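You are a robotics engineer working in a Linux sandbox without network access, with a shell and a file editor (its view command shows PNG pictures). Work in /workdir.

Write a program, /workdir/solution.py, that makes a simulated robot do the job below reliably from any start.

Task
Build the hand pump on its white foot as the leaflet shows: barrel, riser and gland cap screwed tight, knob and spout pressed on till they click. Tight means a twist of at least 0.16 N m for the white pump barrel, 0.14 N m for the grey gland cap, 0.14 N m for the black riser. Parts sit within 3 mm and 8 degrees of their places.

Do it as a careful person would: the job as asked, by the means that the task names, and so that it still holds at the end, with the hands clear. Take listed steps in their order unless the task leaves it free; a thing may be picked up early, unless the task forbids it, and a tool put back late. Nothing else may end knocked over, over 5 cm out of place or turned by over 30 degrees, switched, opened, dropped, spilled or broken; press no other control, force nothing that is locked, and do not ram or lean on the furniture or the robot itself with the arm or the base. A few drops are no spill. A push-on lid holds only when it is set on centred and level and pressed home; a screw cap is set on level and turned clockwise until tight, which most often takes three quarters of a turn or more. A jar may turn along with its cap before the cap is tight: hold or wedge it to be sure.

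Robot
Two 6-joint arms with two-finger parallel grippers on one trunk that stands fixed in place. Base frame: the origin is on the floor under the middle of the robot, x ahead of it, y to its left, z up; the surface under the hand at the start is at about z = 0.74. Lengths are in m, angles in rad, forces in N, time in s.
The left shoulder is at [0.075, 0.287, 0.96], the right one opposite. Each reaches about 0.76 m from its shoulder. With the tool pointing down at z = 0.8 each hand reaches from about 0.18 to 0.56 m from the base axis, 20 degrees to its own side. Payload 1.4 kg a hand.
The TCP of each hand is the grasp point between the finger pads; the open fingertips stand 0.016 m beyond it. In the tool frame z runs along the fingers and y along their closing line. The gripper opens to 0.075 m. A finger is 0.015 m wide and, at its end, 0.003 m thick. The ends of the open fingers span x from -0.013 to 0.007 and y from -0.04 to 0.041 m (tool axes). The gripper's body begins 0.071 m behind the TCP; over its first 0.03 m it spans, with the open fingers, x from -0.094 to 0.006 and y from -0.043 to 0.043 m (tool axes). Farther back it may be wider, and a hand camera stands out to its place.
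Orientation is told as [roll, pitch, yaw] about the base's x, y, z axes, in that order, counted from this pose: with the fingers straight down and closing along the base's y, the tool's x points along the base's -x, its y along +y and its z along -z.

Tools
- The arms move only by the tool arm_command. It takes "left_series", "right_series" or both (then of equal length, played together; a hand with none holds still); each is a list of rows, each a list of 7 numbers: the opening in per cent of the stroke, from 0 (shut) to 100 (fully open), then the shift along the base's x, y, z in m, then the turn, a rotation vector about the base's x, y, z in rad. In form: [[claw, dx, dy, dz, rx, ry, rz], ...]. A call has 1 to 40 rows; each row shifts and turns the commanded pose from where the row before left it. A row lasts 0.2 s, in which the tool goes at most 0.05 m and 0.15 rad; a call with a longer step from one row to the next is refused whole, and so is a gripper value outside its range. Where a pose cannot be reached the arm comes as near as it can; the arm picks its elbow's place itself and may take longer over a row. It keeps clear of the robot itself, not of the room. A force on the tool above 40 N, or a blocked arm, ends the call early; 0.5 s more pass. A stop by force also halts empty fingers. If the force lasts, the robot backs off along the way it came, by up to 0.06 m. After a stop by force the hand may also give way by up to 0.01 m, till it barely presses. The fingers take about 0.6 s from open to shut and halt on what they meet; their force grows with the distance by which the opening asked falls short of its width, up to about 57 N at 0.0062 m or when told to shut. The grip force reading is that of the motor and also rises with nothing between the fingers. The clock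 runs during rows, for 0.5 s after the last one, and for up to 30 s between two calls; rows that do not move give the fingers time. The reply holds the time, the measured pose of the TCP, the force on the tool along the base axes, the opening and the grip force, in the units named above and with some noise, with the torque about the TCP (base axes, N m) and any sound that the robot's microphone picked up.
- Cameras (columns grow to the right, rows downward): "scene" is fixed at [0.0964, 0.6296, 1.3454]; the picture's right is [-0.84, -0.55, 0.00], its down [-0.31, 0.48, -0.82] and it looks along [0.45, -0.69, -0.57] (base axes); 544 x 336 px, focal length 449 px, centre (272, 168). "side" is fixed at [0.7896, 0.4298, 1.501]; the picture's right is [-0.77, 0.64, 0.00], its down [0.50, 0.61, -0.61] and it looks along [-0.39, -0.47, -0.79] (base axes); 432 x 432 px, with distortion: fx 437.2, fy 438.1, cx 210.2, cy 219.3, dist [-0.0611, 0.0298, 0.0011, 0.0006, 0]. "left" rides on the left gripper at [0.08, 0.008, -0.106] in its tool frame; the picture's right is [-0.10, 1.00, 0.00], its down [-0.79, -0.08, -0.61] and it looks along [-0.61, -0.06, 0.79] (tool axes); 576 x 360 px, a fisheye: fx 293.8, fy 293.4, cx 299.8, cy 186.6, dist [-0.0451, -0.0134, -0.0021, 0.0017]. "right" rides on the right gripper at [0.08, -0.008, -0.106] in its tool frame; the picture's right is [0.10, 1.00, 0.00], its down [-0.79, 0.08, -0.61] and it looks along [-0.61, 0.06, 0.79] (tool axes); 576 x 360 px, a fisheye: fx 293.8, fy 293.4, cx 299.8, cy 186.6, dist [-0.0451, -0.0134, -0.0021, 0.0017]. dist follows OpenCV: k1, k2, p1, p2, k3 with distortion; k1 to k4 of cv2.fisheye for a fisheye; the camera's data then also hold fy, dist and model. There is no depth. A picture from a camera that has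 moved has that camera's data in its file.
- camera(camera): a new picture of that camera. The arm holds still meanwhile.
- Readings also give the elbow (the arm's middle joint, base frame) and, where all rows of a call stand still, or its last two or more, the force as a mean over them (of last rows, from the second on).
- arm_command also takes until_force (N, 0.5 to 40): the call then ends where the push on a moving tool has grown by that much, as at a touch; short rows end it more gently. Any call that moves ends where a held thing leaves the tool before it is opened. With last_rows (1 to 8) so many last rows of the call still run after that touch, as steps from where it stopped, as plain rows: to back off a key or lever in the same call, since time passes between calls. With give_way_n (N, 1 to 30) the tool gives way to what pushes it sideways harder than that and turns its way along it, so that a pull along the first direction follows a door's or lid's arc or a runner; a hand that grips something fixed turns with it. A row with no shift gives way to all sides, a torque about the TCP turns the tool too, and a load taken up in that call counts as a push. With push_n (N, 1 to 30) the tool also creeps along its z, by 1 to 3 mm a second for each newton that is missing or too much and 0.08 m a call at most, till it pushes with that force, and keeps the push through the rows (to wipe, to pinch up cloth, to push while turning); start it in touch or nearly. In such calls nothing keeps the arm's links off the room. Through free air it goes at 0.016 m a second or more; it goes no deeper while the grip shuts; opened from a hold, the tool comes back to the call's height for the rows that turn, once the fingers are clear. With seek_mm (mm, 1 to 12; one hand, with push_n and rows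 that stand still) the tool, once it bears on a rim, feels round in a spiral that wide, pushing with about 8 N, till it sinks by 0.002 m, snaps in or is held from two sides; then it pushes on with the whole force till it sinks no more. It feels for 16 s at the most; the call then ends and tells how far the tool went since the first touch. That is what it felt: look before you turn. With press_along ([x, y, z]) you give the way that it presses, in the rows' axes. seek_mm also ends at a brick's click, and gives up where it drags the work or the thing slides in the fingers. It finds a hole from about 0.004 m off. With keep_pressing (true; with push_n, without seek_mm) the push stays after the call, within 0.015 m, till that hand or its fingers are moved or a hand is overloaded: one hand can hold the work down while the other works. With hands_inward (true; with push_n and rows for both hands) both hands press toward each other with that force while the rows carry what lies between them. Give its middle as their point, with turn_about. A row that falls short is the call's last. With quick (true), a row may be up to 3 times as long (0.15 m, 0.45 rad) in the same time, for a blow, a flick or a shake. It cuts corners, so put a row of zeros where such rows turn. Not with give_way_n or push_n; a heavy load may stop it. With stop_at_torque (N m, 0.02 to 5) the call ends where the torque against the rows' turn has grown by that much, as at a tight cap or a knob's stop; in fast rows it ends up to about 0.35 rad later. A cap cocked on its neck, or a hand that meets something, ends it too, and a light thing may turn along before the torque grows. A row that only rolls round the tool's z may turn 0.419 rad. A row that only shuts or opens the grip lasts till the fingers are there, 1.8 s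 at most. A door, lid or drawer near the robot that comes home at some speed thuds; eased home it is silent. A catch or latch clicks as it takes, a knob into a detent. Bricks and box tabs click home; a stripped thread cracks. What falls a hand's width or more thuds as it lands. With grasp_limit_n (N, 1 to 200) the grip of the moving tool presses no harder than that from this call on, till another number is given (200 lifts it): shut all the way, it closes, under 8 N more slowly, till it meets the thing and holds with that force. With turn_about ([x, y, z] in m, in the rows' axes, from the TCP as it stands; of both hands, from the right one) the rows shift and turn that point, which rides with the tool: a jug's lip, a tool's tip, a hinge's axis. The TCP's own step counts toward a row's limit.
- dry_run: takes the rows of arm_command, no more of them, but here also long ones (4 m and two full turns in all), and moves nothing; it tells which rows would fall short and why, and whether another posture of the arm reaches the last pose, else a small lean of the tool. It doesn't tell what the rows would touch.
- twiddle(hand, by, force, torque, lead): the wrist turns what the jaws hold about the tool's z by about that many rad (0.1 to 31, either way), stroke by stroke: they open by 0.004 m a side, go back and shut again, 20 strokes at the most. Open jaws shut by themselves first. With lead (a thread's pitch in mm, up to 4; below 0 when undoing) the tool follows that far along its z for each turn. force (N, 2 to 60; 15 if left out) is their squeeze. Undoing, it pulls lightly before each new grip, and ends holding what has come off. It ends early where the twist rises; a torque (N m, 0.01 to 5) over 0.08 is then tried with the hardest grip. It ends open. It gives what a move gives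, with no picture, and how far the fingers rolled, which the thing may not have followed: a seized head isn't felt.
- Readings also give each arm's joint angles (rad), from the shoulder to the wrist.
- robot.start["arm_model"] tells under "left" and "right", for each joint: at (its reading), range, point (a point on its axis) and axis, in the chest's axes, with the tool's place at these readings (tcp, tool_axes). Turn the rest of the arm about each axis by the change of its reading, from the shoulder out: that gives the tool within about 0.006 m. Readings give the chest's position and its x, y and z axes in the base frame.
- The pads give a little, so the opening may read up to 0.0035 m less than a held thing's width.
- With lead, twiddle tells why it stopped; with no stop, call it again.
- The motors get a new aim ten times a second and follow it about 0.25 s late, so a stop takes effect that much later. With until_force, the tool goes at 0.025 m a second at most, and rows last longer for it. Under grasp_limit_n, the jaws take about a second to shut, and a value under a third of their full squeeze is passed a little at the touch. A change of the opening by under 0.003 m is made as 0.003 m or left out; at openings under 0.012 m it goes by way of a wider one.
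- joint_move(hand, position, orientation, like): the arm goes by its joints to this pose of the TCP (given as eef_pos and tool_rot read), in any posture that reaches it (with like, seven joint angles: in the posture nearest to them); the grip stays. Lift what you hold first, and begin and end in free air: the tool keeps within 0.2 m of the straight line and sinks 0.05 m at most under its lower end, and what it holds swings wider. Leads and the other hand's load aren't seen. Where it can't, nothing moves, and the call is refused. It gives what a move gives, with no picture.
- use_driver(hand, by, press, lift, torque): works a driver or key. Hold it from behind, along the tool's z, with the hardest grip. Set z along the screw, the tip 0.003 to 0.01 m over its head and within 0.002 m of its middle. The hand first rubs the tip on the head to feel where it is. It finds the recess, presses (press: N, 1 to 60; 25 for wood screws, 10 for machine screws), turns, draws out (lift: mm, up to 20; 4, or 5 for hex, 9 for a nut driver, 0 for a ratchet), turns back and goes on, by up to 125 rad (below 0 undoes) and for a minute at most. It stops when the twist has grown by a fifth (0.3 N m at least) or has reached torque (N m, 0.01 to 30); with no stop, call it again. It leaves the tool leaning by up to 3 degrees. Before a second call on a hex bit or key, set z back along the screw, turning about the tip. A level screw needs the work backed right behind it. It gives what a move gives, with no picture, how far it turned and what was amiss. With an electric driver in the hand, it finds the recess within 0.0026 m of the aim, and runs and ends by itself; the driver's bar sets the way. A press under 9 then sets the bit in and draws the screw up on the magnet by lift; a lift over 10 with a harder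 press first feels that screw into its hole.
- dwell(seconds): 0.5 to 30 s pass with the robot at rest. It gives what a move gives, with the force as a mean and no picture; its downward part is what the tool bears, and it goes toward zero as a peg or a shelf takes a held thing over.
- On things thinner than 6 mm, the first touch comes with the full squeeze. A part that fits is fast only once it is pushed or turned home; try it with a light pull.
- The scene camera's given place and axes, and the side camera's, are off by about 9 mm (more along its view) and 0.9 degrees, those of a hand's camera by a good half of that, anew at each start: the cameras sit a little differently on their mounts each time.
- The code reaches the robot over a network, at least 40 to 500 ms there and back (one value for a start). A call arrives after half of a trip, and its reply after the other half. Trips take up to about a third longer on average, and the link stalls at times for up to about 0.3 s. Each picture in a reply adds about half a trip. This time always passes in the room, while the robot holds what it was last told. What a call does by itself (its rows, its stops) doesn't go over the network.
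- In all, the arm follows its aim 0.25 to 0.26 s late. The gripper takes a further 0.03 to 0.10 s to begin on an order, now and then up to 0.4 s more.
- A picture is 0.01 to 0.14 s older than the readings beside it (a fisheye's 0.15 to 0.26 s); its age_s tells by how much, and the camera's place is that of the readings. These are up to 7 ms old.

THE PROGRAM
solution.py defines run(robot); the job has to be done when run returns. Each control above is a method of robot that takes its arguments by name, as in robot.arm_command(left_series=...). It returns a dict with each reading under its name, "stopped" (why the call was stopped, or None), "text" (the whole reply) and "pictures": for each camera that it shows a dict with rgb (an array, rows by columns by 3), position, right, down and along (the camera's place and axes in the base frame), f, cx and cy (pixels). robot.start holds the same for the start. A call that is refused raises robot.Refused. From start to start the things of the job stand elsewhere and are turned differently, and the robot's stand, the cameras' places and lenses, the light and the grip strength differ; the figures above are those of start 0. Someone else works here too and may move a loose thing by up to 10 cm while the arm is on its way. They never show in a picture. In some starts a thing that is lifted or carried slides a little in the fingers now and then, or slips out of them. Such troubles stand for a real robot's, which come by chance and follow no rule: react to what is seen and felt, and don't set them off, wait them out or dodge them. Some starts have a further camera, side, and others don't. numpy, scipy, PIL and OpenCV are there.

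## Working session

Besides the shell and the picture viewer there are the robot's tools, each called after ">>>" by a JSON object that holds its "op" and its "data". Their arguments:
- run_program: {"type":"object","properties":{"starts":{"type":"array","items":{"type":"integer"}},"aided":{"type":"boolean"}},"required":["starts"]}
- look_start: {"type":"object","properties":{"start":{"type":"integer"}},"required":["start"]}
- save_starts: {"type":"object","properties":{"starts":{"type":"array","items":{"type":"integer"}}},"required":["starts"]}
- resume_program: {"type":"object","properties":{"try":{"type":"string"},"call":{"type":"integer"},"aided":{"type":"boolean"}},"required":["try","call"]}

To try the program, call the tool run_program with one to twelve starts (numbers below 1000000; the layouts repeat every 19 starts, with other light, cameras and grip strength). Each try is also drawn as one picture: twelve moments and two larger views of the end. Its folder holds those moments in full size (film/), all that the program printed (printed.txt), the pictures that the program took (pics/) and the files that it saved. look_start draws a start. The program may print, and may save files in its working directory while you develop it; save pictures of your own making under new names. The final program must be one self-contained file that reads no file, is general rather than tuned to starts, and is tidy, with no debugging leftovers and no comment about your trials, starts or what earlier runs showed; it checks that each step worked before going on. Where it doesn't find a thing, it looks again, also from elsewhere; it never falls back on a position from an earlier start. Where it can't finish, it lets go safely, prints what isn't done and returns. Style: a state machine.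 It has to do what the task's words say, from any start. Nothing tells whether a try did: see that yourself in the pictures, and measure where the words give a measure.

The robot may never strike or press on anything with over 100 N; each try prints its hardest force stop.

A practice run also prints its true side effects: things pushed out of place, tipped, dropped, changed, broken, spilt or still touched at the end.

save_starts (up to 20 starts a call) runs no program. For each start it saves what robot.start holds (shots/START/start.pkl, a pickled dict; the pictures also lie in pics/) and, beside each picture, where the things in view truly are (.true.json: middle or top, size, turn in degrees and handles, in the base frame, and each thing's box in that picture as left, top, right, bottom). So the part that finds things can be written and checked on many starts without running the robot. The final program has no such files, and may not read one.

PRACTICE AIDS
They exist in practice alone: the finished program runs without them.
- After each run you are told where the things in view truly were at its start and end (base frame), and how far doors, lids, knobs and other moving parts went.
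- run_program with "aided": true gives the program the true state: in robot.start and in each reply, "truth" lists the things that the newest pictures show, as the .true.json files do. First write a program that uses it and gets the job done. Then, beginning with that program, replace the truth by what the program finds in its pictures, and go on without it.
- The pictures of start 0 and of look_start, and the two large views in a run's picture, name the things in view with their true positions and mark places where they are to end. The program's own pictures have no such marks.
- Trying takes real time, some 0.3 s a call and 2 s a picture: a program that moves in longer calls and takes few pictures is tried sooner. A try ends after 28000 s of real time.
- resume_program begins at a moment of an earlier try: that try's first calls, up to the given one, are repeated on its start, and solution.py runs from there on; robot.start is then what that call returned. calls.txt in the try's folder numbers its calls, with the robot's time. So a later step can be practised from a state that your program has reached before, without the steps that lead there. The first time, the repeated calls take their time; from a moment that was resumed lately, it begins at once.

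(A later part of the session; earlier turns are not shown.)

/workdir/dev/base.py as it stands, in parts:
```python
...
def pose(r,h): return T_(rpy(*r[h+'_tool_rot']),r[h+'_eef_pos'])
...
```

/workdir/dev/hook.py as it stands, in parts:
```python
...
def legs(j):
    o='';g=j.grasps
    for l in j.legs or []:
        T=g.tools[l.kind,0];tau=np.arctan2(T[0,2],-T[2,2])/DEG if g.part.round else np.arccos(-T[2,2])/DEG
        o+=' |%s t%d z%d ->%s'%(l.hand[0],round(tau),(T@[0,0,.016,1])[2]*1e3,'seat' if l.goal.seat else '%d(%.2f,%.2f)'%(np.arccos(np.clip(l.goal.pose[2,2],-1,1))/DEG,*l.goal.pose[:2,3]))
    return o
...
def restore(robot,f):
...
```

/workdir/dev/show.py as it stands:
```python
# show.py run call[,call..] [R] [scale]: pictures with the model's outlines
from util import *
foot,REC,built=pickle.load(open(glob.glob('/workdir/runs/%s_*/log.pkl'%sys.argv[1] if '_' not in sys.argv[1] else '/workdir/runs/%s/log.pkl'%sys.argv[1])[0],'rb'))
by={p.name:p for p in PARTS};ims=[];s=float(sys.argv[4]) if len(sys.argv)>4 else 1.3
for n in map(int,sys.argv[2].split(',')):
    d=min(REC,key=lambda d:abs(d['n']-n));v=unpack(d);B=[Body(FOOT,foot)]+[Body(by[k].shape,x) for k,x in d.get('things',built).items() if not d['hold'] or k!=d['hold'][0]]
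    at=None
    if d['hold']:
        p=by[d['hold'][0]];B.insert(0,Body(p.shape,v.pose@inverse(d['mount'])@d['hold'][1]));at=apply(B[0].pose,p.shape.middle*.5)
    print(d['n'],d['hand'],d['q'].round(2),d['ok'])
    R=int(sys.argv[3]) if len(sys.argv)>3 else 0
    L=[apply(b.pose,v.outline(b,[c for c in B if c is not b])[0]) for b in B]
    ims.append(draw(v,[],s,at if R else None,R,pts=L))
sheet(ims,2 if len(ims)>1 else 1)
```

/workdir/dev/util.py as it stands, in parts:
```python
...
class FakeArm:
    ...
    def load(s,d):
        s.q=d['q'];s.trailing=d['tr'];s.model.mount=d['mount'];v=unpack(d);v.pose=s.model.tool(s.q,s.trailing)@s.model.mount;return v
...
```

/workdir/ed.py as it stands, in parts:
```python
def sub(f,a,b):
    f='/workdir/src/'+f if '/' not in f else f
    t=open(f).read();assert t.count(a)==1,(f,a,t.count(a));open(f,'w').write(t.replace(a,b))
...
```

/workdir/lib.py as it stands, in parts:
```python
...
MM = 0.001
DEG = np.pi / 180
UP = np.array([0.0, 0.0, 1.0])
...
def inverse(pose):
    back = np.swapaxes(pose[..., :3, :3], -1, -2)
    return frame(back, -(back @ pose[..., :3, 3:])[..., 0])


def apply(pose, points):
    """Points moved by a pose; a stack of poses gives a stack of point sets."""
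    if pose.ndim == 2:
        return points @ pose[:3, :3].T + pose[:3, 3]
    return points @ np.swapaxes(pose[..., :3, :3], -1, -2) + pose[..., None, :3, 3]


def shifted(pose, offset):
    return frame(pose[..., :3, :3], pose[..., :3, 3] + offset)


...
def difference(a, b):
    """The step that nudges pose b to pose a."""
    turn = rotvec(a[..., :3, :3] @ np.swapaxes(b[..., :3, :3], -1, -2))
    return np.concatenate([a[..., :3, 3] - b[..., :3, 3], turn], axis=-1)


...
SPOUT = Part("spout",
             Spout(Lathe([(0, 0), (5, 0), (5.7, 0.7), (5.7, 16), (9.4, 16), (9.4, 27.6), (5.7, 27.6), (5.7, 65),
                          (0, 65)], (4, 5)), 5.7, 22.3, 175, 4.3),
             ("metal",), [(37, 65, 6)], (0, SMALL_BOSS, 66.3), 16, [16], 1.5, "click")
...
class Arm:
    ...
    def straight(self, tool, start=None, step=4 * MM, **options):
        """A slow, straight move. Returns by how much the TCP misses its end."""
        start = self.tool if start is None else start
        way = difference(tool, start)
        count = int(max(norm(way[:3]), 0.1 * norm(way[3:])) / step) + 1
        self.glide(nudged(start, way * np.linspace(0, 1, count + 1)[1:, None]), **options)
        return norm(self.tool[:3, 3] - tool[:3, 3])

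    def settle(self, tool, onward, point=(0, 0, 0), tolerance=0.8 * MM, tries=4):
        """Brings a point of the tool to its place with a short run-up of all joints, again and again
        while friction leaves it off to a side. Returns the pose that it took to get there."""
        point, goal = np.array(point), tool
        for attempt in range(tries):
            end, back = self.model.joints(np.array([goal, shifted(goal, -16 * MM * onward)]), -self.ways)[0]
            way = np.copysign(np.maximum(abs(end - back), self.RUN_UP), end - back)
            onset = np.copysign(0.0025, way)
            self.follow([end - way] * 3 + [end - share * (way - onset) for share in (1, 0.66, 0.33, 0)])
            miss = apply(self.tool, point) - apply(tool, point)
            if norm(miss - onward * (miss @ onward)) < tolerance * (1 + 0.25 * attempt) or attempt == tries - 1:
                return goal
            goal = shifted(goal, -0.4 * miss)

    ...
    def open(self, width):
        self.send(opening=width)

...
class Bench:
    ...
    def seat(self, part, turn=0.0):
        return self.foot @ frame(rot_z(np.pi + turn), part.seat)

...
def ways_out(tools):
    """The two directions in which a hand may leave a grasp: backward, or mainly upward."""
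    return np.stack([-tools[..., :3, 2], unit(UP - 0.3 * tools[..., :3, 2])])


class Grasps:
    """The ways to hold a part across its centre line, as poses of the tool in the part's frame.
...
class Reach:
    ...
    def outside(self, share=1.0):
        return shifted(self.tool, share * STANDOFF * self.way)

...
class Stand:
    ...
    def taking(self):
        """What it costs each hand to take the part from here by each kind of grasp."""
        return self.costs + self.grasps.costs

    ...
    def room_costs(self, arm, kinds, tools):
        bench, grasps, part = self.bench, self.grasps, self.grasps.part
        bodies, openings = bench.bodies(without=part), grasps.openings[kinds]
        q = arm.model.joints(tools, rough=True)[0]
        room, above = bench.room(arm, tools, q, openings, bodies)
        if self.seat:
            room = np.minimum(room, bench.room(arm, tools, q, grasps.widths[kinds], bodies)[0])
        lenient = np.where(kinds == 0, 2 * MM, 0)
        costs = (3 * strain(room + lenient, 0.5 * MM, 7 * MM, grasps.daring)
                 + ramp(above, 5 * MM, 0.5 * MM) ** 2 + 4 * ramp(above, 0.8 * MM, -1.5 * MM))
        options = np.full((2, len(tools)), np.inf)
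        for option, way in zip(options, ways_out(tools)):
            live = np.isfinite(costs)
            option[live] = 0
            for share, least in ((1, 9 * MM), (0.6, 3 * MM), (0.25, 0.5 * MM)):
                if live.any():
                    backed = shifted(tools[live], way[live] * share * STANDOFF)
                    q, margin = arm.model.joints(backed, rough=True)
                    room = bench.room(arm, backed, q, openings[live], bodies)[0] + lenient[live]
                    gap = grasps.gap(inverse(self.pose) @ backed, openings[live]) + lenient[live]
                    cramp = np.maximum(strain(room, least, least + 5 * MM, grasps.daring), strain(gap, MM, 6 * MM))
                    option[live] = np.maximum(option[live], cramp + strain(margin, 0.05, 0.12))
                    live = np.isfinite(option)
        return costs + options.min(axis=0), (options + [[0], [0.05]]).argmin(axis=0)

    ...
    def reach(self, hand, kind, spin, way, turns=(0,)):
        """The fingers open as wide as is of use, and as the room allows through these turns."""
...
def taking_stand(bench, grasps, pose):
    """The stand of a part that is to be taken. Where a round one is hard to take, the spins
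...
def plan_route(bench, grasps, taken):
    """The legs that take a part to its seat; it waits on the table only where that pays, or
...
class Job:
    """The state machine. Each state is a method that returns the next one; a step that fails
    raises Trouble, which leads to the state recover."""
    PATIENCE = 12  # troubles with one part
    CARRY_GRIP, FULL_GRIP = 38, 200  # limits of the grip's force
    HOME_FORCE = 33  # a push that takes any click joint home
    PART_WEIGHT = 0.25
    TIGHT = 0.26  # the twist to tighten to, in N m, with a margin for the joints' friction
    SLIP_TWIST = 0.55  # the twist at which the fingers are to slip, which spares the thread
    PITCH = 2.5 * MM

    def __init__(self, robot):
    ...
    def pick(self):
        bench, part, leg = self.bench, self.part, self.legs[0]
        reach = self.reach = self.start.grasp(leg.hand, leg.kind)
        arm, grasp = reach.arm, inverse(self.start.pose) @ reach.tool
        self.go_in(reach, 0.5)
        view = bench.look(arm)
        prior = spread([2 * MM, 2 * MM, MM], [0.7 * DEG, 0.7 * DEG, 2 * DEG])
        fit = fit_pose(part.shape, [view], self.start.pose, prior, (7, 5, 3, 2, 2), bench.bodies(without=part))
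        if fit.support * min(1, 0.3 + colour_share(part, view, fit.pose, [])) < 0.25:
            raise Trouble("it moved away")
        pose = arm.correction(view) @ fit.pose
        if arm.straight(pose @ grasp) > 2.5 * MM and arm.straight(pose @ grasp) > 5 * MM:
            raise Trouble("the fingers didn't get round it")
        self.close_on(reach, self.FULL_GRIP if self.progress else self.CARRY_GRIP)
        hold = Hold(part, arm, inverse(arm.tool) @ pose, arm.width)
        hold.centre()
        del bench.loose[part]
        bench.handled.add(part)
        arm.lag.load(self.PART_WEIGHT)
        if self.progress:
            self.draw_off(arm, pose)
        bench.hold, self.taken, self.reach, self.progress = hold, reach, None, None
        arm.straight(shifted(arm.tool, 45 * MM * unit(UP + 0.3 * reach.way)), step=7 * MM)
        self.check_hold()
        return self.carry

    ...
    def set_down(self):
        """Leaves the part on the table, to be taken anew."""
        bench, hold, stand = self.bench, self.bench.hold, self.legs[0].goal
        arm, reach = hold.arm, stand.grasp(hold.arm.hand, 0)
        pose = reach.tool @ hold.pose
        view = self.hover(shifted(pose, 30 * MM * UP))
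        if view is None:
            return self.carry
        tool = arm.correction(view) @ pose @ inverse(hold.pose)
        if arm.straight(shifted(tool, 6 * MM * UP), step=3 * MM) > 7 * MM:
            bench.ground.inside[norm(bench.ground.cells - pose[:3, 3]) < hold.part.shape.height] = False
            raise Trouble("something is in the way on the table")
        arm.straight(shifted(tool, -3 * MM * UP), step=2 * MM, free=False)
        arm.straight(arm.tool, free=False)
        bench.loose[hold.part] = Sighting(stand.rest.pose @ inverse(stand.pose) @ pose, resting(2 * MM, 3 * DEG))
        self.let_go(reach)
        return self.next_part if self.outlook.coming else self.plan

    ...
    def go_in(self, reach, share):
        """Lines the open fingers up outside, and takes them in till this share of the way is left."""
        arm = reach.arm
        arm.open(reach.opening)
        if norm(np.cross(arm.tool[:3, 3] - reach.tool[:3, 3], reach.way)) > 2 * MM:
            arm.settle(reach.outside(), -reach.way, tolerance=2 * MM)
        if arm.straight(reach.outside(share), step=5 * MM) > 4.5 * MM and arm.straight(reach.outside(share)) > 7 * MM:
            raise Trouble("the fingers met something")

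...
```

>>> {"op": "run_program", "data": {"starts": [179,198,199,183,184,185]}}

```text
start 179: the program ran to its end; ended at 2025 s after 815 calls; force stops 0; side effects: none; picture: runs/048_start179/film.png
truly, at the start (base frame, m): green strainer middle [0.675, -0.072, 0.751], turned -156.0 degrees; red inlet valve middle [0.404, -0.047, 0.751], turned -62.0 degrees; yellow outlet valve middle [0.47, -0.305, 0.751], turned 154.0 degrees; pump plunger middle [0.342, -0.099, 0.782], turned 72.0 degrees; white pump barrel middle [0.561, -0.219, 0.764], turned -54.0 degrees; black riser middle [0.399, -0.293, 0.757], turned -45.0 degrees; grey gland cap middle [0.566, 0.104, 0.749], turned 116.0 degrees; blue pump knob middle [0.588, -0.048, 0.753], turned -118.0 degrees; swivel spout middle [0.377, -0.387, 0.748], turned -29.0 degrees; round charger middle [0.187, -0.428, 0.757], turned -135.0 degrees; battery voltmeter middle [0.24, -0.481, 0.754], turned -135.0 degrees; switch panel fascia middle [0.064, -0.601, 0.782], turned -135.0 degrees
truly, at the end (base frame, m): green strainer middle [0.502, -0.12, 0.781], turned -165.0 degrees; red inlet valve middle [0.502, -0.12, 0.79], turned -146.0 degrees; yellow outlet valve middle [0.441, -0.18, 0.782], turned 166.0 degrees; pump plunger middle [0.502, -0.121, 0.853], turned 92.0 degrees; white pump barrel middle [0.502, -0.12, 0.813], turned -148.0 degrees; black riser middle [0.442, -0.18, 0.796], turned -152.0 degrees; grey gland cap middle [0.502, -0.12, 0.852], turned 87.0 degrees; blue pump knob middle [0.502, -0.121, 0.896], turned -132.0 degrees; swivel spout middle [0.427, -0.165, 0.854], turned -136.0 degrees; battery voltmeter middle [0.24, -0.481, 0.754], turned -135.0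 degrees; round charger middle [0.187, -0.428, 0.757], turned -135.0 degrees; black dust cap middle [0.134, -0.368, 0.75], turned -135.0 degrees; switch panel fascia middle [0.064, -0.601, 0.782], turned -135.0 degrees; leaflet middle [0.268, -0.763, 0.873], turned -135.0 degrees; cable cleat middle [0.68, 0.58, 1.209], turned -115.0 degrees

start 198: the program ran to its end; ended at 1890 s after 757 calls; force stops 0; side effects: none; picture: runs/048_start198/film.png
truly, at the start (base frame, m): green strainer middle [0.675, -0.072, 0.751], turned -156.0 degrees; red inlet valve middle [0.404, -0.047, 0.751], turned -62.0 degrees; yellow outlet valve middle [0.47, -0.305, 0.751], turned 154.0 degrees; pump plunger middle [0.342, -0.099, 0.782], turned 72.0 degrees; white pump barrel middle [0.561, -0.218, 0.764], turned -54.0 degrees; black riser middle [0.399, -0.293, 0.757], turned -45.0 degrees; grey gland cap middle [0.566, 0.104, 0.749], turned 116.0 degrees; blue pump knob middle [0.588, -0.048, 0.753], turned -118.0 degrees; swivel spout middle [0.377, -0.387, 0.748], turned -29.0 degrees; battery voltmeter middle [0.241, -0.481, 0.754], turned -135.0 degrees; round charger middle [0.187, -0.428, 0.757], turned -135.0 degrees; switch panel fascia middle [0.064, -0.601, 0.782], turned -135.0 degrees; black dust cap middle [0.134, -0.368, 0.75], turned -135.0 degrees; red blade fuse middle [0.062, -0.412, 0.754], turned -135.0 degrees; blue blade fuse middle [0.028, -0.445, 0.754], turned -135.0 degrees; leaflet middle [0.268, -0.763, 0.873], turned -135.0 degrees
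truly, at the end (base frame, m): green strainer middle [0.502, -0.12, 0.781], turned -166.0 degrees; red inlet valve middle [0.501, -0.12, 0.79], turned -17.0 degrees; yellow outlet valve middle [0.442, -0.18, 0.782], turned 159.0 degrees; pump plunger middle [0.503, -0.121, 0.853], turned 90.0 degrees; white pump barrel middle [0.502, -0.12, 0.813], turned -166.0 degrees; black riser middle [0.442, -0.18, 0.796], turned 178.0 degrees; grey gland cap middle [0.502, -0.12, 0.852], turned 87.0 degrees; blue pump knob middle [0.502, -0.121, 0.896], turned -133.0 degrees; swivel spout middle [0.427, -0.165, 0.854], turned -136.0 degrees; battery voltmeter middle [0.241, -0.481, 0.754], turned -135.0 degrees; round charger middle [0.187, -0.428, 0.757], turned -135.0 degrees; black dust cap middle [0.134, -0.368, 0.75], turned -135.0 degrees; red blade fuse middle [0.062, -0.412, 0.754], turned -135.0 degrees; switch panel fascia middle [0.064, -0.601, 0.782], turned -135.0 degrees; leaflet middle [0.268, -0.763, 0.873], turned -135.0 degrees

start 199: the program ran to its end; ended at 1912 s after 730 calls; force stops 0; side effects: none; picture: runs/048_start199/film.png
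truly, at the start (base frame, m): green strainer middle [0.391, 0.133, 0.751], turned 96.0 degrees; red inlet valve middle [0.629, -0.108, 0.751], turned -143.0 degrees; yellow outlet valve middle [0.379, 0.191, 0.751], turned -105.0 degrees; pump plunger middle [0.505, 0.33, 0.782], turned -65.0 degrees; white pump barrel middle [0.569, 0.052, 0.764], turned 92.0 degrees; black riser middle [0.334, -0.162, 0.757], turned -120.0 degrees; grey gland cap middle [0.405, 0.277, 0.749], turned -166.0 degrees; blue pump knob middle [0.573, 0.379, 0.753], turned -156.0 degrees; swivel spout middle [0.523, -0.106, 0.748], turned -63.0 degrees; black dust cap middle [0.405, -0.315, 0.75], turned -90.0 degrees; round charger middle [0.485, -0.32, 0.757], turned -90.0 degrees; red blade fuse middle [0.385, -0.397, 0.754], turned -90.0 degrees
truly, at the end (base frame, m): red inlet valve middle [0.489, 0.119, 0.79], turned -113.0 degrees; yellow outlet valve middle [0.49, 0.035, 0.782], turned -120.0 degrees; pump plunger middle [0.49, 0.12, 0.853], turned -96.0 degrees; white pump barrel middle [0.49, 0.12, 0.813], turned -133.0 degrees; black riser middle [0.49, 0.035, 0.796], turned -74.0 degrees; grey gland cap middle [0.49, 0.12, 0.852], turned 164.0 degrees; blue pump knob middle [0.49, 0.12, 0.896], turned 160.0 degrees; swivel spout middle [0.469, 0.035, 0.854], turned -91.0 degrees; red blade fuse middle [0.385, -0.397, 0.754], turned -90.0 degrees; blue blade fuse middle [0.385, -0.445, 0.754], turned -90.0 degrees; black dust cap middle [0.405, -0.315, 0.75], turned -90.0 degrees; orange blade fuse middle [0.385, -0.493, 0.754], turned -90.0 degrees; round charger middle [0.485, -0.32, 0.757], turned -90.0 degrees; switch panel fascia middle [0.52, -0.53, 0.782],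 turned -90.0 degrees; battery voltmeter middle [0.56, -0.32, 0.754], turned -90.0 degrees

start 183: the program ran to its end; ended at 2177 s after 806 calls; force stops 0; side effects: none; picture: runs/048_start183/film.png
truly, at the start (base frame, m): green strainer middle [0.326, 0.199, 0.751], turned -123.0 degrees; red inlet valve middle [0.37, 0.047, 0.751], turned -2.0 degrees; yellow outlet valve middle [0.371, 0.116, 0.751], turned -24.0 degrees; pump plunger middle [0.413, 0.238, 0.782], turned 143.0 degrees; white pump barrel middle [0.462, 0.379, 0.764], turned -176.0 degrees; black riser middle [0.536, -0.032, 0.757], turned -177.0 degrees; grey gland cap middle [0.521, 0.305, 0.749], turned -8.0 degrees; blue pump knob middle [0.604, 0.268, 0.753], turned 113.0 degrees; swivel spout middle [0.547, -0.166, 0.748], turned 5.0 degrees; blue blade fuse middle [0.385, -0.395, 0.754], turned -90.0 degrees; red blade fuse middle [0.385, -0.347, 0.754], turned -90.0 degrees; orange blade fuse middle [0.385, -0.443, 0.754], turned -90.0 degrees; black dust cap middle [0.405, -0.265, 0.75], turned -90.0 degrees; round charger middle [0.485, -0.27, 0.757], turned -90.0 degrees; switch panel fascia middle [0.52, -0.48, 0.782], turned -90.0 degrees; battery voltmeter middle [0.56, -0.27, 0.754], turned -90.0 degrees
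truly, at the end (base frame, m): green strainer middle [0.489, 0.17, 0.781], turned -116.0 degrees; red inlet valve middle [0.49, 0.17, 0.79], turned -56.0 degrees; yellow outlet valve middle [0.49, 0.084, 0.782], turned 90.0 degrees; pump plunger middle [0.49, 0.17, 0.853], turned 131.0 degrees; white pump barrel middle [0.49, 0.17, 0.813], turned 76.0 degrees; black riser middle [0.49, 0.085, 0.796], turned -134.0 degrees; grey gland cap middle [0.49, 0.17, 0.852], turned -34.0 degrees; blue pump knob middle [0.49, 0.17, 0.896], turned 97.0 degrees; swivel spout middle [0.469, 0.085, 0.854], turned -91.0 degrees; blue blade fuse middle [0.385, -0.395, 0.754], turned -90.0 degrees; red blade fuse middle [0.385, -0.347, 0.754], turned -90.0 degrees; orange blade fuse middle [0.385, -0.443, 0.754], turned -90.0 degrees; black dust cap middle [0.405, -0.265, 0.75], turned -90.0 degrees; round charger middle [0.485, -0.27, 0.757], turned -90.0 degrees; switch panel fascia middle [0.52, -0.48, 0.782], turned -90.0 degrees; battery voltmeter middle [0.56, -0.27, 0.754], turned -90.0 degrees

start 184: the program ran to its end; ended at 2159 s after 809 calls; force stops 0; side effects: none; picture: runs/048_start184/film.png
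truly, at the start (base frame, m): green strainer middle [0.534, -0.209, 0.751], turned 112.0 degrees; red inlet valve middle [0.654, -0.075, 0.751], turned -120.0 degrees; yellow outlet valve middle [0.578, -0.365, 0.751], turned 70.0 degrees; pump plunger middle [0.451, -0.042, 0.782], turned -66.0 degrees; white pump barrel middle [0.65, 0.079, 0.764], turned -102.0 degrees; black riser middle [0.612, -0.205, 0.757], turned 148.0 degrees; grey gland cap middle [0.5, 0.167, 0.749], turned -91.0 degrees; blue pump knob middle [0.453, 0.238, 0.753], turned 27.0 degrees; swivel spout middle [0.368, -0.313, 0.746], turned 117.0 degrees; black dust cap middle [0.455, -0.415, 0.75], turned -90.0 degrees; round charger middle [0.535, -0.42, 0.757], turned -90.0 degrees; red blade fuse middle [0.435, -0.497, 0.754], turned -90.0 degrees; blue blade fuse middle [0.435, -0.545, 0.754], turned -90.0 degrees; battery voltmeter middle [0.61, -0.42, 0.754], turned -90.0 degrees; orange blade fuse middle [0.435, -0.593, 0.754], turned -90.0 degrees
truly, at the end (base frame, m): green strainer middle [0.539, 0.02, 0.781], turned 125.0 degrees; red inlet valve middle [0.539, 0.02, 0.79], turned -106.0 degrees; yellow outlet valve middle [0.54, -0.066, 0.782], turned 113.0 degrees; pump plunger middle [0.54, 0.02, 0.853], turned -52.0 degrees; white pump barrel middle [0.54, 0.02, 0.813], turned 119.0 degrees; black riser middle [0.54, -0.065, 0.796], turned -89.0 degrees; grey gland cap middle [0.54, 0.02, 0.852], turned -107.0 degrees; blue pump knob middle [0.54, 0.02, 0.896], turned 10.0 degrees; swivel spout middle [0.519, -0.066, 0.854], turned -88.0 degrees; black dust cap middle [0.455, -0.415, 0.75], turned -90.0 degrees; red blade fuse middle [0.435, -0.497, 0.754], turned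 -90.0 degrees; round charger middle [0.535, -0.42, 0.757], turned -90.0 degrees; blue blade fuse middle [0.435, -0.545, 0.754], turned -90.0 degrees; orange blade fuse middle [0.435, -0.593, 0.754], turned -90.0 degrees; battery voltmeter middle [0.61, -0.42, 0.754], turned -90.0 degrees; switch panel fascia middle [0.57, -0.63, 0.782], turned -90.0 degrees

start 185: the program ran to its end; ended at 2720 s after 949 calls; force stops 0; side effects: none; picture: runs/048_start185/film.png
truly, at the start (base frame, m): green strainer middle [0.35, 0.399, 0.751], turned -105.0 degrees; red inlet valve middle [0.536, -0.201, 0.751], turned -128.0 degrees; yellow outlet valve middle [0.465, -0.137, 0.751], turned 96.0 degrees; pump plunger middle [0.491, 0.331, 0.782], turned 21.0 degrees; white pump barrel middle [0.637, 0.181, 0.764], turned 139.0 degrees; black riser middle [0.541, -0.093, 0.757], turned -148.0 degrees; grey gland cap middle [0.395, 0.069, 0.749], turned 43.0 degrees; blue pump knob middle [0.38, 0.342, 0.753], turned 98.0 degrees; swivel spout middle [0.383, -0.229, 0.748], turned -52.0 degrees; blue blade fuse middle [0.385, -0.445, 0.754], turned -90.0 degrees; red blade fuse middle [0.385, -0.397, 0.754], turned -90.0 degrees; orange blade fuse middle [0.385, -0.493, 0.754], turned -90.0 degrees; black dust cap middle [0.405, -0.315, 0.75], turned -90.0 degrees; round charger middle [0.485, -0.32, 0.757], turned -90.0 degrees; switch panel fascia middle [0.52, -0.53, 0.782], turned -90.0 degrees; battery voltmeter middle [0.56, -0.32, 0.754], turned -90.0 degrees
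truly, at the end (base frame, m): green strainer middle [0.49, 0.12, 0.781], turned 154.0 degrees; red inlet valve middle [0.489, 0.12, 0.79], turned -19.0 degrees; yellow outlet valve middle [0.49, 0.035, 0.782], turned 118.0 degrees; pump plunger middle [0.49, 0.119, 0.853], turned -6.0 degrees; white pump barrel middle [0.49, 0.12, 0.813], turned 75.0 degrees; black riser middle [0.49, 0.035, 0.796], turned -75.0 degrees; grey gland cap middle [0.49, 0.12, 0.852], turned 45.0 degrees; blue pump knob middle [0.49, 0.119, 0.896], turned 26.0 degrees; swivel spout middle [0.677, 0.118, 0.748], turned -178.0 degrees; black dust cap middle [0.405, -0.315, 0.75], turned -90.0 degrees; red blade fuse middle [0.385, -0.397, 0.754], turned -90.0 degrees; round charger middle [0.485, -0.32, 0.757], turned -90.0 degrees; blue blade fuse middle [0.385, -0.445, 0.754], turned -90.0 degrees; battery voltmeter middle [0.56, -0.32, 0.754], turned -90.0 degrees; switch panel fascia middle [0.52, -0.53, 0.782], turned -90.0 degrees; leaflet middle [0.779, -0.5, 0.873], turned -90.0 degrees
```

```bash
cd /workdir && python dev/sm.py 048 | cut -c1-1200; sed -n '/CK 8/,$p' runs/048_start185/log.txt | cut -c1-140 | head -120; cat /tmp/mc2.txt
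```

```text
048_start179 .79 .84 .76 .85 .71 .68 .67 .60 #0 #0x dn #0y p1 #1 p1 #2 p1 #3a hunt:spout 0.55 #3b #3c hunt:cap 0.71 #3d #3e #3f p8 s12 #4 p4 s12 #5 p1 #6 p2 s12 #7 p1 b b *snap #8 p1 *snap END todo 0
048_start183 .74 .75 .83 .81 .79 .69 .65 .64 .50 #0 p1 #1 dn p1 #2 [129 it is no longer there ] hunt:valve 0.82 p1 #3a #3b #3c #3d #3e #3f p1 s12 #4 p1 s12 #5 p1 #6 p8 [550 it doesn't go in ] p4 s12 #7 p1 *snap #8 dn p1 *snap END todo 0
048_start184 .71 .78 .70 .83 .74 .64 .70 .63 .53 #0 p1 #1 p1 #2 p1 #3a #3b #3c #3d #3e #3f dn p1 s12 #4 p1 s12 #5 p1 #6 p3 s12 #7 p1 b b *snap #8 dn [715 something is in the way on t] dn p1 swivel s1 [780 it isn't home] swivel s1 [795 it isn't home] *snap END todo 0
048_start185 .65 .83 .81 .82 .79 .68 .71 .67 #0 [60 no free way for the arm ] p1 #1 p1 #2 p1 #3a hunt:spout 0.66 #3b #3c #3d #3e #3f p1 s4 <216 the held thing left t> s1 [217 the hand was stopped in a st] [223 it isn't home] s4 <270 the held thing left t> s1 [271 the hand was stopped in a st] [277 it isn't home] s3 <313 the held thing left t> s3 #4 p2 s12 #5 p1 #6 p4 s12 #7 [710 it is no longer there ] hunt:knob 0.80 p1 b *snap #8 <770 STOP ['left hand out o> <772 STOP ['left hand out o> p3 *thud [802 it isn't home] hunt:spout 0.73 [813 no grasp takes it to its pla] hunt:spout 0.58 [823 no grasp takes it to its pla] hunt:spout 0.58 [835 no grasp takes it to its pla] hunt:spout 0.64 [847 no grasp takes it to its pla] hunt:spout 0.64 [853 no grasp takes it to its pla] hunt:spout 0.68 [880 no grasp takes it to its pla] hunt:spout 0.61 [949 no grasp takes it to its pla] END todo 1
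048_start198 .77 .84 .77 .85 .70 .69 .68 .60 #0 #0x dn #0y p1 #1 p1 #2 p1 #3a hunt:spout 0.60 #3b #3c #3d #3e #3f p1 s12 #4 p2 s12 #5 p1 #6 p2 s12 #7 p1 b b *snap #8 p1 *snap END todo 0
048_start199 .75 .77 .79 .75 .75 .66 .70 .64 .59 #0 p1 #1 p1 #2 p1 #3a #3b #3c #3d #3e #3f p1 s12 #4 p1 s12 #5 p1 #6 p4 s12 #7 p1 *snap #8 p1 *snap END todo 0
[751] CK 8
[751] APPROACH spout  |r t90 z50 ->seat
[758]   settle [ 0.2 -0.  -0.3] 
[759]   straight [ 4.4  2.  -0.2]
[762]   straight [5.2 1.3 0.7]
[763]   straight [3.6 1.2 0.7]
[764]   grip 38 10.9 34.4
[765]   straight [ 3.   0.3 -0.6]
[766]   hold 0.525 [-0.3  0.2  0.3 -2.7  1.6  1.4] foot [False]
[766] SET_IN spout  |r t92 z51 ->seat
[770]   STOP ['left hand out of reach, approached as far as the arm can: row 19 (row 19: the arm would meet the other arm; short by 0.008 m 
[772]   STOP ['left hand out of reach, approached as far as the arm can: row 2 (row 2: the arm would meet the other arm; short by 0.004 m an
[776]   hold 0.517 [-0.1 -0.6 -0.7  2.7 -1.9  0.8] foot [False, True]
[776]   lowest 2
[776]   opening [ 0.91 -0.86]
[779]   settle [ 0.9 -0.3 -0.6] [ 1.7 -1.3 86.7] [-0.1 -0.4]
[781]   push 4 [ 2.8 -0.9 80.8] [-0.8 -0.4] [1.9 0.4 1.8]
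[781]   in [ 2.8 -0.9 80.8] [-0.8 -0.4]
[784]   settle [ 0.6 -0.2 -0.1] [ 1.5 -1.2 87.2] [-0.4 -0.2]
[786]   push 4 [ 3.3 -0.3 80.9] [-0.7 -0.3] [2.5 1.2 1.9]
[786]   in [ 3.3 -0.3 80.9] [-0.7 -0.3]
[789]   settle [ 0.3  0.4 -1.3] [ 0.9  1.5 86. ] [-0.1 -0.3]
[790]   in [ 0.8  2.1 76.5] [-0.5 -0.1]
[792]   push 4 [ 0.5  2.9 66.4] [ 1.  -0.2] [-3.4 -2.8  4.9]
[795]   straight [ 1.1  2.8 -3.9]
[795] VERIFY spout 
[796]   built 0.38 169 [-0.  -0.  66.3] [-0.  0.] yaw -80
[797]   SOUND heard: thud
[798]   built 0.23 304 [-0.  -0.  66.3] [-0.  0.] yaw -80
[800]   built 0.21 409 [-0.  -0.  66.3] [-0.  0.] yaw -86
[802]   built 0.22 531 [-0.  -0.  66.3] [-0.  0.] yaw -86
[802] NOTE it isn't home
[813]   hunt spout 0.73 [508.03  33.87 777.26]
[813] TROUBLE no grasp takes it to its place 
[813] RECOVER spout 
[823]   hunt spout 0.58 [671.52 148.44 747.92]
[823] TROUBLE no grasp takes it to its place 
[823] RECOVER spout 
[835]   hunt spout 0.58 [671.6  148.54 747.89]
[835] TROUBLE no grasp takes it to its place 
[835] RECOVER spout 
[847]   hunt spout 0.64 [674.04 148.72 748.03]
[847] TROUBLE no grasp takes it to its place 
[847] RECOVER spout 
[853]   hunt spout 0.64 [671.62 148.71 747.86]
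[853] TROUBLE no grasp takes it to its place 
[853] RECOVER spout 
[880]   hunt spout 0.68 [500.81 125.11 757.86]
[880] TROUBLE no grasp takes it to its place 
[880] RECOVER spout 
[949]   hunt spout 0.61 [671.64 148.18 747.91]
[949] TROUBLE no grasp takes it to its place 
[949] END todo 1
[949] cpu 347 rss 814
  none green strainer L 1 [0.703 0.094] far 0.675 gap 40 ground 78 [0. 0.]
  none red inlet valve L 1 [0.715 0.093] far 0.687 gap 40 ground 69 [-0. -0.]
  none yellow outlet valve L 1 [0.7   0.108] far 0.668 gap 40 ground 87 [ 0. -0.]
  none black riser L 1 [0.72  0.106] far 0.688 gap 40 ground 60 [0.2 1. ]
  none grey gland cap L 1 [0.719 0.116] far 0.685 gap 41 ground 51 [0. 0.]
  none blue knob L 1 [0.701 0.091] far 0.674 gap 40 ground 78 [-0.  0.]
  none spout L 1 [0.708 0.116] far 0.673 gap 41 ground 42 [-0.9 -0.3]
  none green strainer L 4 [0.73  0.217] far 0.675 gap 40 ground 53 [-0. -0.]
  none grey gland cap L 4 [0.725 0.226] far 0.669 gap 41 ground 49 [-0. -0.]
  none spout L 4 [0.716 0.216] far 0.661 gap 41 ground 31 [ 0.1 -1. ]
green strainer 143 inf plain/fine/daring [2 2 2] >5: 2
red inlet valve 144 inf plain/fine/daring [1 1 1] >5: 1
yellow outlet valve 145 inf plain/fine/daring [2 2 1] >5: 2
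white barrel 116 inf plain/fine/daring [0 0 0] >5: 1
black riser 133 inf plain/fine/daring [1 1 1] >5: 3
plunger 140 inf plain/fine/daring [1 0 0] >5: 0
grey gland cap 137 inf plain/fine/daring [2 2 2] >5: 2
blue knob 140 inf plain/fine/daring [1 1 1] >5: 1
spout 96 inf plain/fine/daring [2 2 2] >5: 5
```

```bash
cd /workdir && sed -n '768,800p' runs/048_start185/calls.txt | tr '\n' ';'; python dev/show.py 048_start185 766,774,776,796,798,800 0 1.15
```

```text
768 2017.6 s arm_command;769 2017.9 s camera;770 2022.9 s arm_command;771 2024.0 s joint_move;772 2025.3 s arm_command;773 2026.3 s joint_move;774 2031.1 s arm_command;775 2031.4 s camera;776 2036.2 s arm_command;777 2039.6 s arm_command;778 2042.2 s arm_command;779 2044.8 s arm_command;780 2046.7 s arm_command;781 2048.5 s arm_command;782 2051.3 s arm_command;783 2054.0 s arm_command;784 2056.6 s arm_command;785 2058.4 s arm_command;786 2060.2 s arm_command;787 2063.1 s arm_command;788 2065.7 s arm_command;789 2068.5 s arm_command;790 2070.3 s arm_command;791 2072.2 s arm_command;792 2074.0 s arm_command;793 2075.5 s arm_command;794 2077.2 s arm_command;795 2080.4 s arm_command;796 2080.7 s camera;797 2087.3 s arm_command;798 2087.7 s camera;799 2094.1 s arm_command;800 2094.5 s camera;766 right [0.05 0.48 1.99 0.68 1.53 0.94] False
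775 left [0.76 0.28 1.62 0.77 1.98 0.96] True
775 left [0.76 0.28 1.62 0.77 1.98 0.96] True
796 right [ 0.33  0.82  1.82 -1.15  0.29 -0.03] False
798 right [ 0.86  0.54  1.34  0.58  1.77 -0.48] True
800 right [ 0.61  0.54  1.26  0.91  1.09 -1.89] True
```

View /workdir/v/a.png

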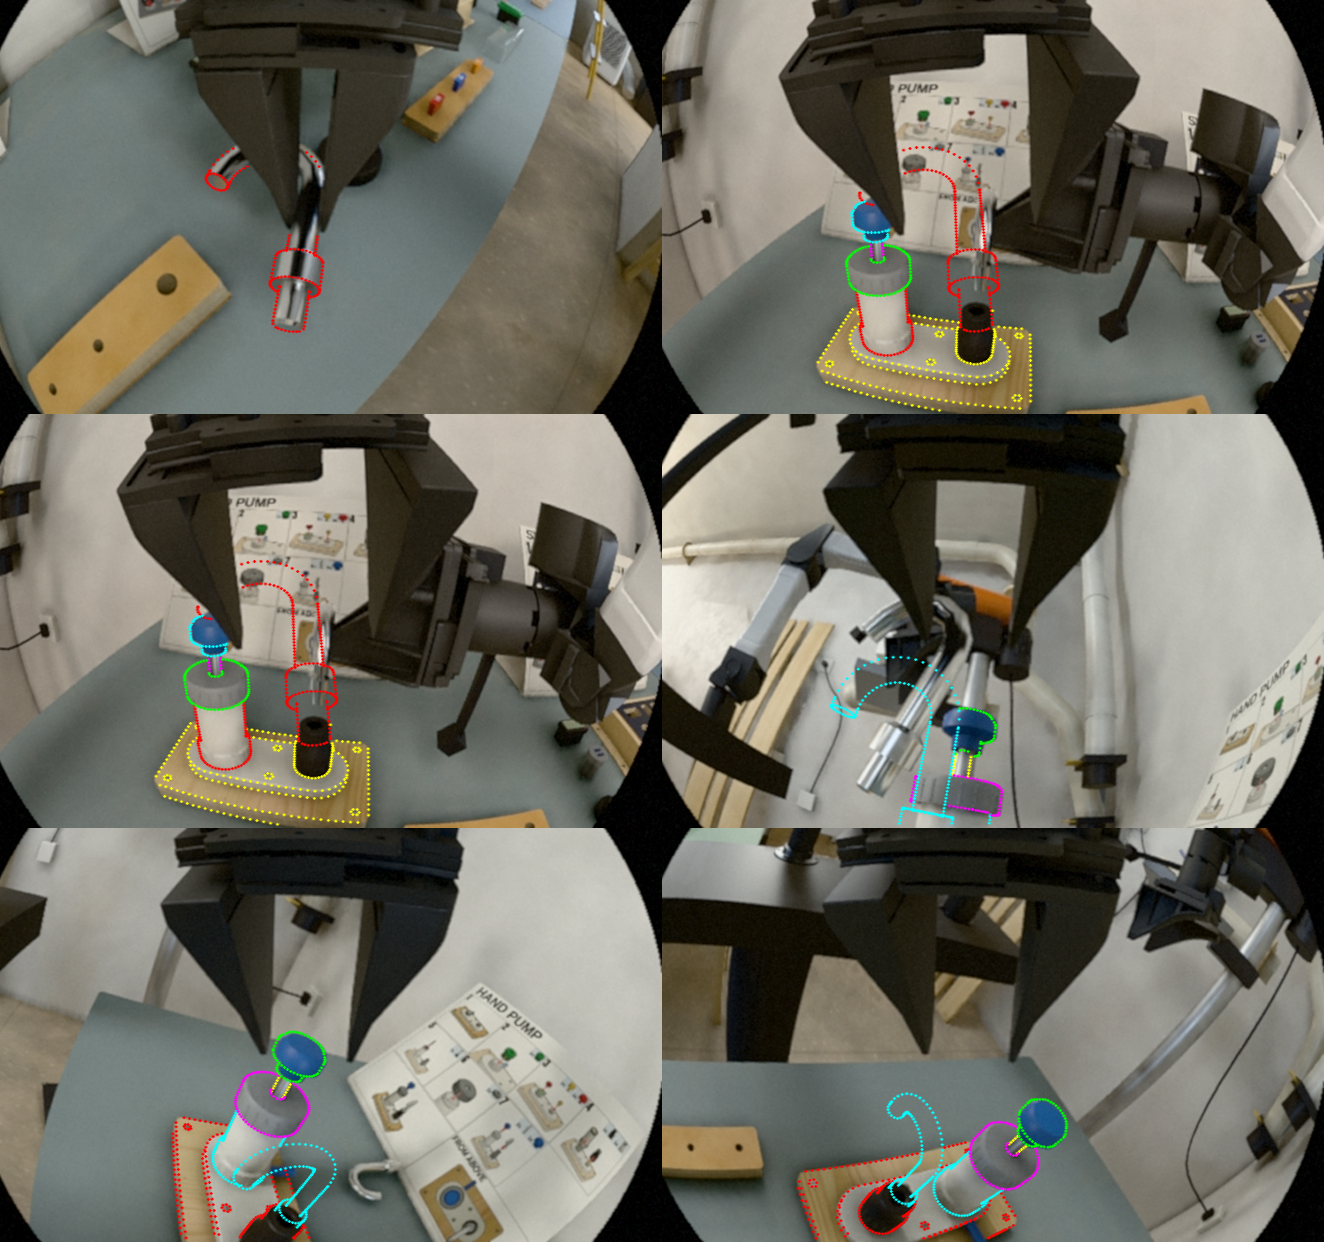

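```bash
cd /workdir && cat > dev/q3.py <<'E'
from util import *
foot,REC,built=pickle.load(open('/workdir/runs/048_start185/log.pkl','rb'))
for d in REC:
    if d['n'] in (769,796): print(d['n'],d['hand'],(d['tool'][:3,3]*1e3).round(),d['tool'][:3,2].round(2),d['hold'] and inverse(d['hold'][1])[:3,3]*1e3)
print(foot[:3,3],apply(foot,SPOUT.seat))
E
python dev/q3.py; sed -n '1,12p' runs/048_start185/log.txt | cut -c1-150; sed -n '/CK 8/,$p' runs/048_start184/log.txt | cut -c1-130 | head -60; sed -n '/SET_IN barrel/,/VERIFY/p' runs/048_start179/log.txt | cut -c1-130 | grep -v " in "
```

```text
769 right [501.  28. 891.] [-0.04  1.    0.04] [ 0.4003 11.9833 51.1117]
796 right [502.  19. 913.] [-0.11  0.99  0.01] None
[0.4926 0.0866 0.74  ] [0.4954 0.0415 0.8063]
[0] SURVEY None 
[59] foot [0.49 0.09] strainer 0.65 valve 0.83 valve 0.81 knob 0.82 barrel 0.79 plunger 0.68 cap 0.71 riser 0.67
[59] CK 0
[59] APPROACH strainer  |l t-10 z14 ->seat
[60] TROUBLE no free way for the arm 
[60] RECOVER strainer 
[60] APPROACH strainer  |l t40 z15 ->seat
[64]   settle [ 0.1 -1.   0.5] 
[68]   grip 38 28.7 35.5
[70]   hold 0.643 [-0.8  0.  -0.9  0.1 -0.1 -0.1] foot [False]
[70] SET_IN strainer  |l t12 z15 ->seat
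[75]   hold 0.599 [-0.1  0.  -0.4 -0.7 -0.4  0.5] foot [True, True]
[697] CK 8
[697] APPROACH spout  |r t100 z43 ->93(0.51,-0.15) |r t70 z43 ->seat
[704]   settle [ 0.4  0.6 -2.2] 
[705]   straight [ 3.6  2.1 -1.6]
[707]   straight [3.4 3.1 1.5]
[708]   straight [3.5 3.1 1.5]
[709]   grip 38 10.8 30.5
[710]   straight [ 2.4 -0.7 -3.8]
[711]   hold 0.607 [-1.5  0.5 -0.6 -5.6  1.3  1.5] foot [False]
[711] SET_DOWN spout  |r t101 z40 ->93(0.51,-0.15) |r t70 z43 ->seat
[714]   hold 0.536 [ 0.8 -0.6 -0.7 -0.3  1.6  1.1] foot [False]
[715]   straight [-1.5  0.7 -7. ]
[715] TROUBLE something is in the way on the table 
[715] RECOVER spout 
[717]   straight [ 4.   0.7 -3.3]
[718]   hold 0.518 [ 0.  -0.   0.  -0.5 -0.   0.2] foot [False]
[718] SET_DOWN spout  |r t103 z41 ->93(0.41,-0.08) |r t80 z44 ->seat
[721]   hold 0.473 [ 0.2 -0.1  0.1 -0.2  0.3 -0. ] foot [True]
[722]   straight [ 3.3  1.3 -2.1]
[727]   straight [ 3.8  1.8 -1.5]
[727] APPROACH spout  |r t80 z44 ->seat
[732]   settle [ 1.6 -0.7 -2.3] 
[733]   straight [ 4.3 -1.3 -0.9]
[734]   straight [ 2.6 -1.4 -2.9]
[737]   grip 38 10.8 30.2
[738]   straight [ 3.1 -1.9  1. ]
[739]   hold 0.512 [ 0.3 -0.2  1.  -1.9 -0.8  0.8] foot [True]
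[739] SET_IN spout  |r t79 z44 ->seat
[745]   hold 0.503 [ 1.3 -0.4 -1.8 -1.7  2.9  0.5] foot [False, True]
[745] SET_IN spout  |r t82 z45 ->seat
[750]   hold 0.491 [-0.6  0.   0.3  1.6 -1.2  0.2] foot [False, True]
[750]   lowest 2
[750]   opening [-0.59  0.05]
[753]   settle [ 0.4 -0.1  0.9] [-0.1 -0.  88.2] [-0.2  0.6]
[755]   push 4 [-1.2  0.  77.9] [0.1 0.7] [4.6 0.5 0.8]
[755]   in [-1.2  0.  77.9] [0.1 0.7]
[757]   push 4 [-0.   0.8 66.4] [-0.9  0.1] [-1.7 -1.4  4.7]
[760]   straight [ 1.7 -0.4 -2.7]
[760] VERIFY spout 
[761]   built 0.62 116 [ 0.2 -1.  65.7] [-1.2  1.3] yaw 105
[763]   built 0.60 255 [-0.4 -1.1 66.7] [0.2 1.6] yaw 108
[763] SWIVEL spout 
[768]   settle [ 1.6 -0.7 -0.6] 
[769]   stroke left tilt 41 arc 58 w 11 op 28 z 152
[770]   grip 38 11.3 33
[774]    tw -10 -8 -5 -7
[777] VERIFY spout 
[778]   built 0.54 126 [-0.3  0.5 68.3] [0.2 0.4] yaw 166
[780]   built 0.57 277 [ 0.1  0.5 68.2] [-0.4  0.6] yaw 167
[780] NOTE it isn't home
[780] SWIVEL spout 
[786]   settle [ 0.7 -0.9  0.2] 
[787]   straight [ 0.2  0.3 -3. ]
[787]   stroke right tilt 31 arc 13 w 11 op 34 z 153
[788]   grip 38 11.3 33.2
[789]    tw -5
[792]   straight [ 2.6 -1.6 -0.9]
[792] VERIFY spout 
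[793]   built 0.51 90 [ 0.8 -0.2 64.7] [-1.2  1.1] yaw 178
[795]   built 0.58 220 [ 0.8 -0.2 64.6] [-1.3  1.2] yaw 179
[179] SET_IN barrel  |r t57 z37 ->seat
[182]   hold 0.757 [ 0.  -0.6 10.1  1.8 11.6  1.9] foot [True]
[182] SET_IN barrel  |r t69 z40 ->seat
[184]   hold 0.747 [-0.2  0.3  0.3  0.2 -0.5 -0.3] foot [False]
[184]   lowest 8.1
[188]   settle [-0.2  1.5  0.3] [-1.2  0.9 48.7] [ 0.1 -0.1]
[190]   push 4 [ 0.2  1.5 42.1] [-0.3 -0.2] [3.1 1.3 2.9]
[194]   settle [-0.8  1.6 -1.5] [-1.7  0.6 46.9] [0.  0.2]
[196]   push 4 [ 0.5  1.9 42.8] [ 0. -0.] [0.2 1.9 1.3]
[199]   settle [-0.3  0.2 -0.6] [-1.6  1.6 47.8] [0.1 0.2]
[201]   push 4 [-1.5  4.  42.2] [ 0.1 -0.3] [1.8 0.1 2.4]
[203]   settle [ 0.6  0.6 -0.9] [ 1.2 -0.8 47.5] [ 0.  -0.1]
[205]   push 4 [ 4.1  0.2 43. ] [-0.7 -0.1] [ 2.5 -0.2  2. ]
[209]   settle [0.8 1.5 2.3] [-2.8  4.9 50.7] [-0.  -0.2]
[211]   push 4 [-2.2  3.6 40.4] [-0.2  0.1] [1.8 0.  2. ]
[212]   settle [0.  0.1 4.9] [ 2.2 -3.2 53.3] [-0.  -0.5]
[214]   push 4 [ 6.  -3.  42.9] [-0.4  0.5] [ 0.7 -0.5  2.1]
[216]   settle [-0.   0.2 -0.8] [-2.   0.1 47.6] [-0.1  0. ]
[218]   push 4 [-2.   1.2 41.9] [-0.2 -0.3] [1.3 0.1 3. ]
[222]   settle [-0.2  0.8 -1.3] [ 1.1  0.5 47.1] [0.3 0.4]
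[224]   push 4 [ 0.1  0.2 39.8] [0.5 0.5] [ 1.2 -0.6  2.3]
[226]   push 4 [ 0.6 -0.4 39.7] [-0.2 -0.1] [1.8 0.6 1.1]
[229] VERIFY barrel 
```

```bash
cd /workdir && cat > e.py <<'E'
from ed import *
M,P,J='src/45_motion.py','src/75_planning.py','src/80_job.py'
sub(P,'''        for option, way in zip(options, ways_out(tools)):
''','''        hooked = not part.round and self.pose[2, 2] > 0.5  # a finger that rises would lift the spout by its hook
        for option, way in zip(options, ways_out(tools)[:1 if hooked else 2]):
''')
sub(M,'''    def settle(self, tool''','''    def gets_to(self, tool, tolerance, **options):
        """A straight move, made again if it misses by much. Returns whether it ends within the tolerance."""
        return self.straight(tool, **options) < 0.6 * tolerance or self.straight(tool) < tolerance

    def settle(self, tool''')
sub(J,'if arm.straight(pose @ grasp) > 2.5 * MM and arm.straight(pose @ grasp) > 5 * MM:','if not arm.gets_to(pose @ grasp, 5 * MM):')
sub(J,'if arm.straight(shifted(tool, 6 * MM * UP), step=3 * MM) > 7 * MM:','if not arm.gets_to(shifted(tool, 6 * MM * UP), 7 * MM, step=3 * MM):')
sub(J,'if arm.straight(reach.outside(share), step=5 * MM) > 4.5 * MM and arm.straight(reach.outside(share)) > 7 * MM:','if not arm.gets_to(reach.outside(share), 7 * MM, step=5 * MM):')
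sub(J,'PATIENCE = 12','PATIENCE = 15')
E
python e.py && python build.py && awk 'length>120' lib.py; cd dev; cat > q4.py <<'E'
from hook import *
class R: start=None
fs={}
for f in sorted(glob.glob('/workdir/runs/04[0-9]_*/8.ck')+glob.glob('/workdir/runs/03[6-8]_*/8.ck')): fs[int(f.split('/')[3].split('start')[1])%19]=f
G=Grasps(SPOUT)
for L,f in sorted(fs.items()):
    if L%2!=int(sys.argv[1]): continue
    j=restore(R,f);b=j.bench
    if SPOUT not in b.loose: continue
    G.above={};j.grasps=G;t=time.time();s=taking_stand(b,G,b.loose[SPOUT].pose);j.legs,v=plan_route(b,G,s.taking())
    print(L,'%.1f'%v,legs(j),j.legs and 'turn %.0f'%(difference(j.legs[-1].goal.pose,b.seat(SPOUT))[5]/DEG),'%.0fs'%(time.time()-t),flush=True)
E
(timeout 560 python q4.py 0 > /tmp/a0 & timeout 560 python q4.py 1 > /tmp/a1; wait); sort -n /tmp/a0 /tmp/a1
```

```text
1 6.1  |l t110 z44 ->93(0.41,0.28) |l t90 z50 ->seat turn -75 17s
2 1.2  |r t70 z43 ->seat turn 0 5s
4 3.2  |r t80 z57 ->seat turn -75 6s
5 8.1  |r t100 z40 ->93(0.53,-0.33) |r t70 z43 ->seat turn 0 35s
6 2.6  |r t90 z55 ->seat turn 75 3s
7 1.9  |r t70 z51 ->seat turn 0 6s
8 0.9  |r t70 z43 ->seat turn 0 3s
9 1.3  |r t70 z43 ->seat turn 0 3s
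10 14.7  |r t72 z73 ->93(0.44,0.14) |r t70 z43 ->seat turn 0 74s
11 2.4  |r t80 z44 ->seat turn 90 5s
12 4.7  |r t100 z43 ->93(0.44,-0.17) |r t90 z50 ->seat turn 0 7s
13 6.1  |r t100 z43 ->93(0.51,-0.15) |r t70 z43 ->seat turn 0 17s
14 1.4  |r t90 z50 ->seat turn 0 3s
15 7.1  |r t90 z47 ->seat turn 30 9s
16 1.5  |r t80 z44 ->seat turn 0 3s
17 4.8  |r t70 z38 ->seat turn 0 9s
18 2.6  |r t70 z43 ->seat turn 15 3s
```

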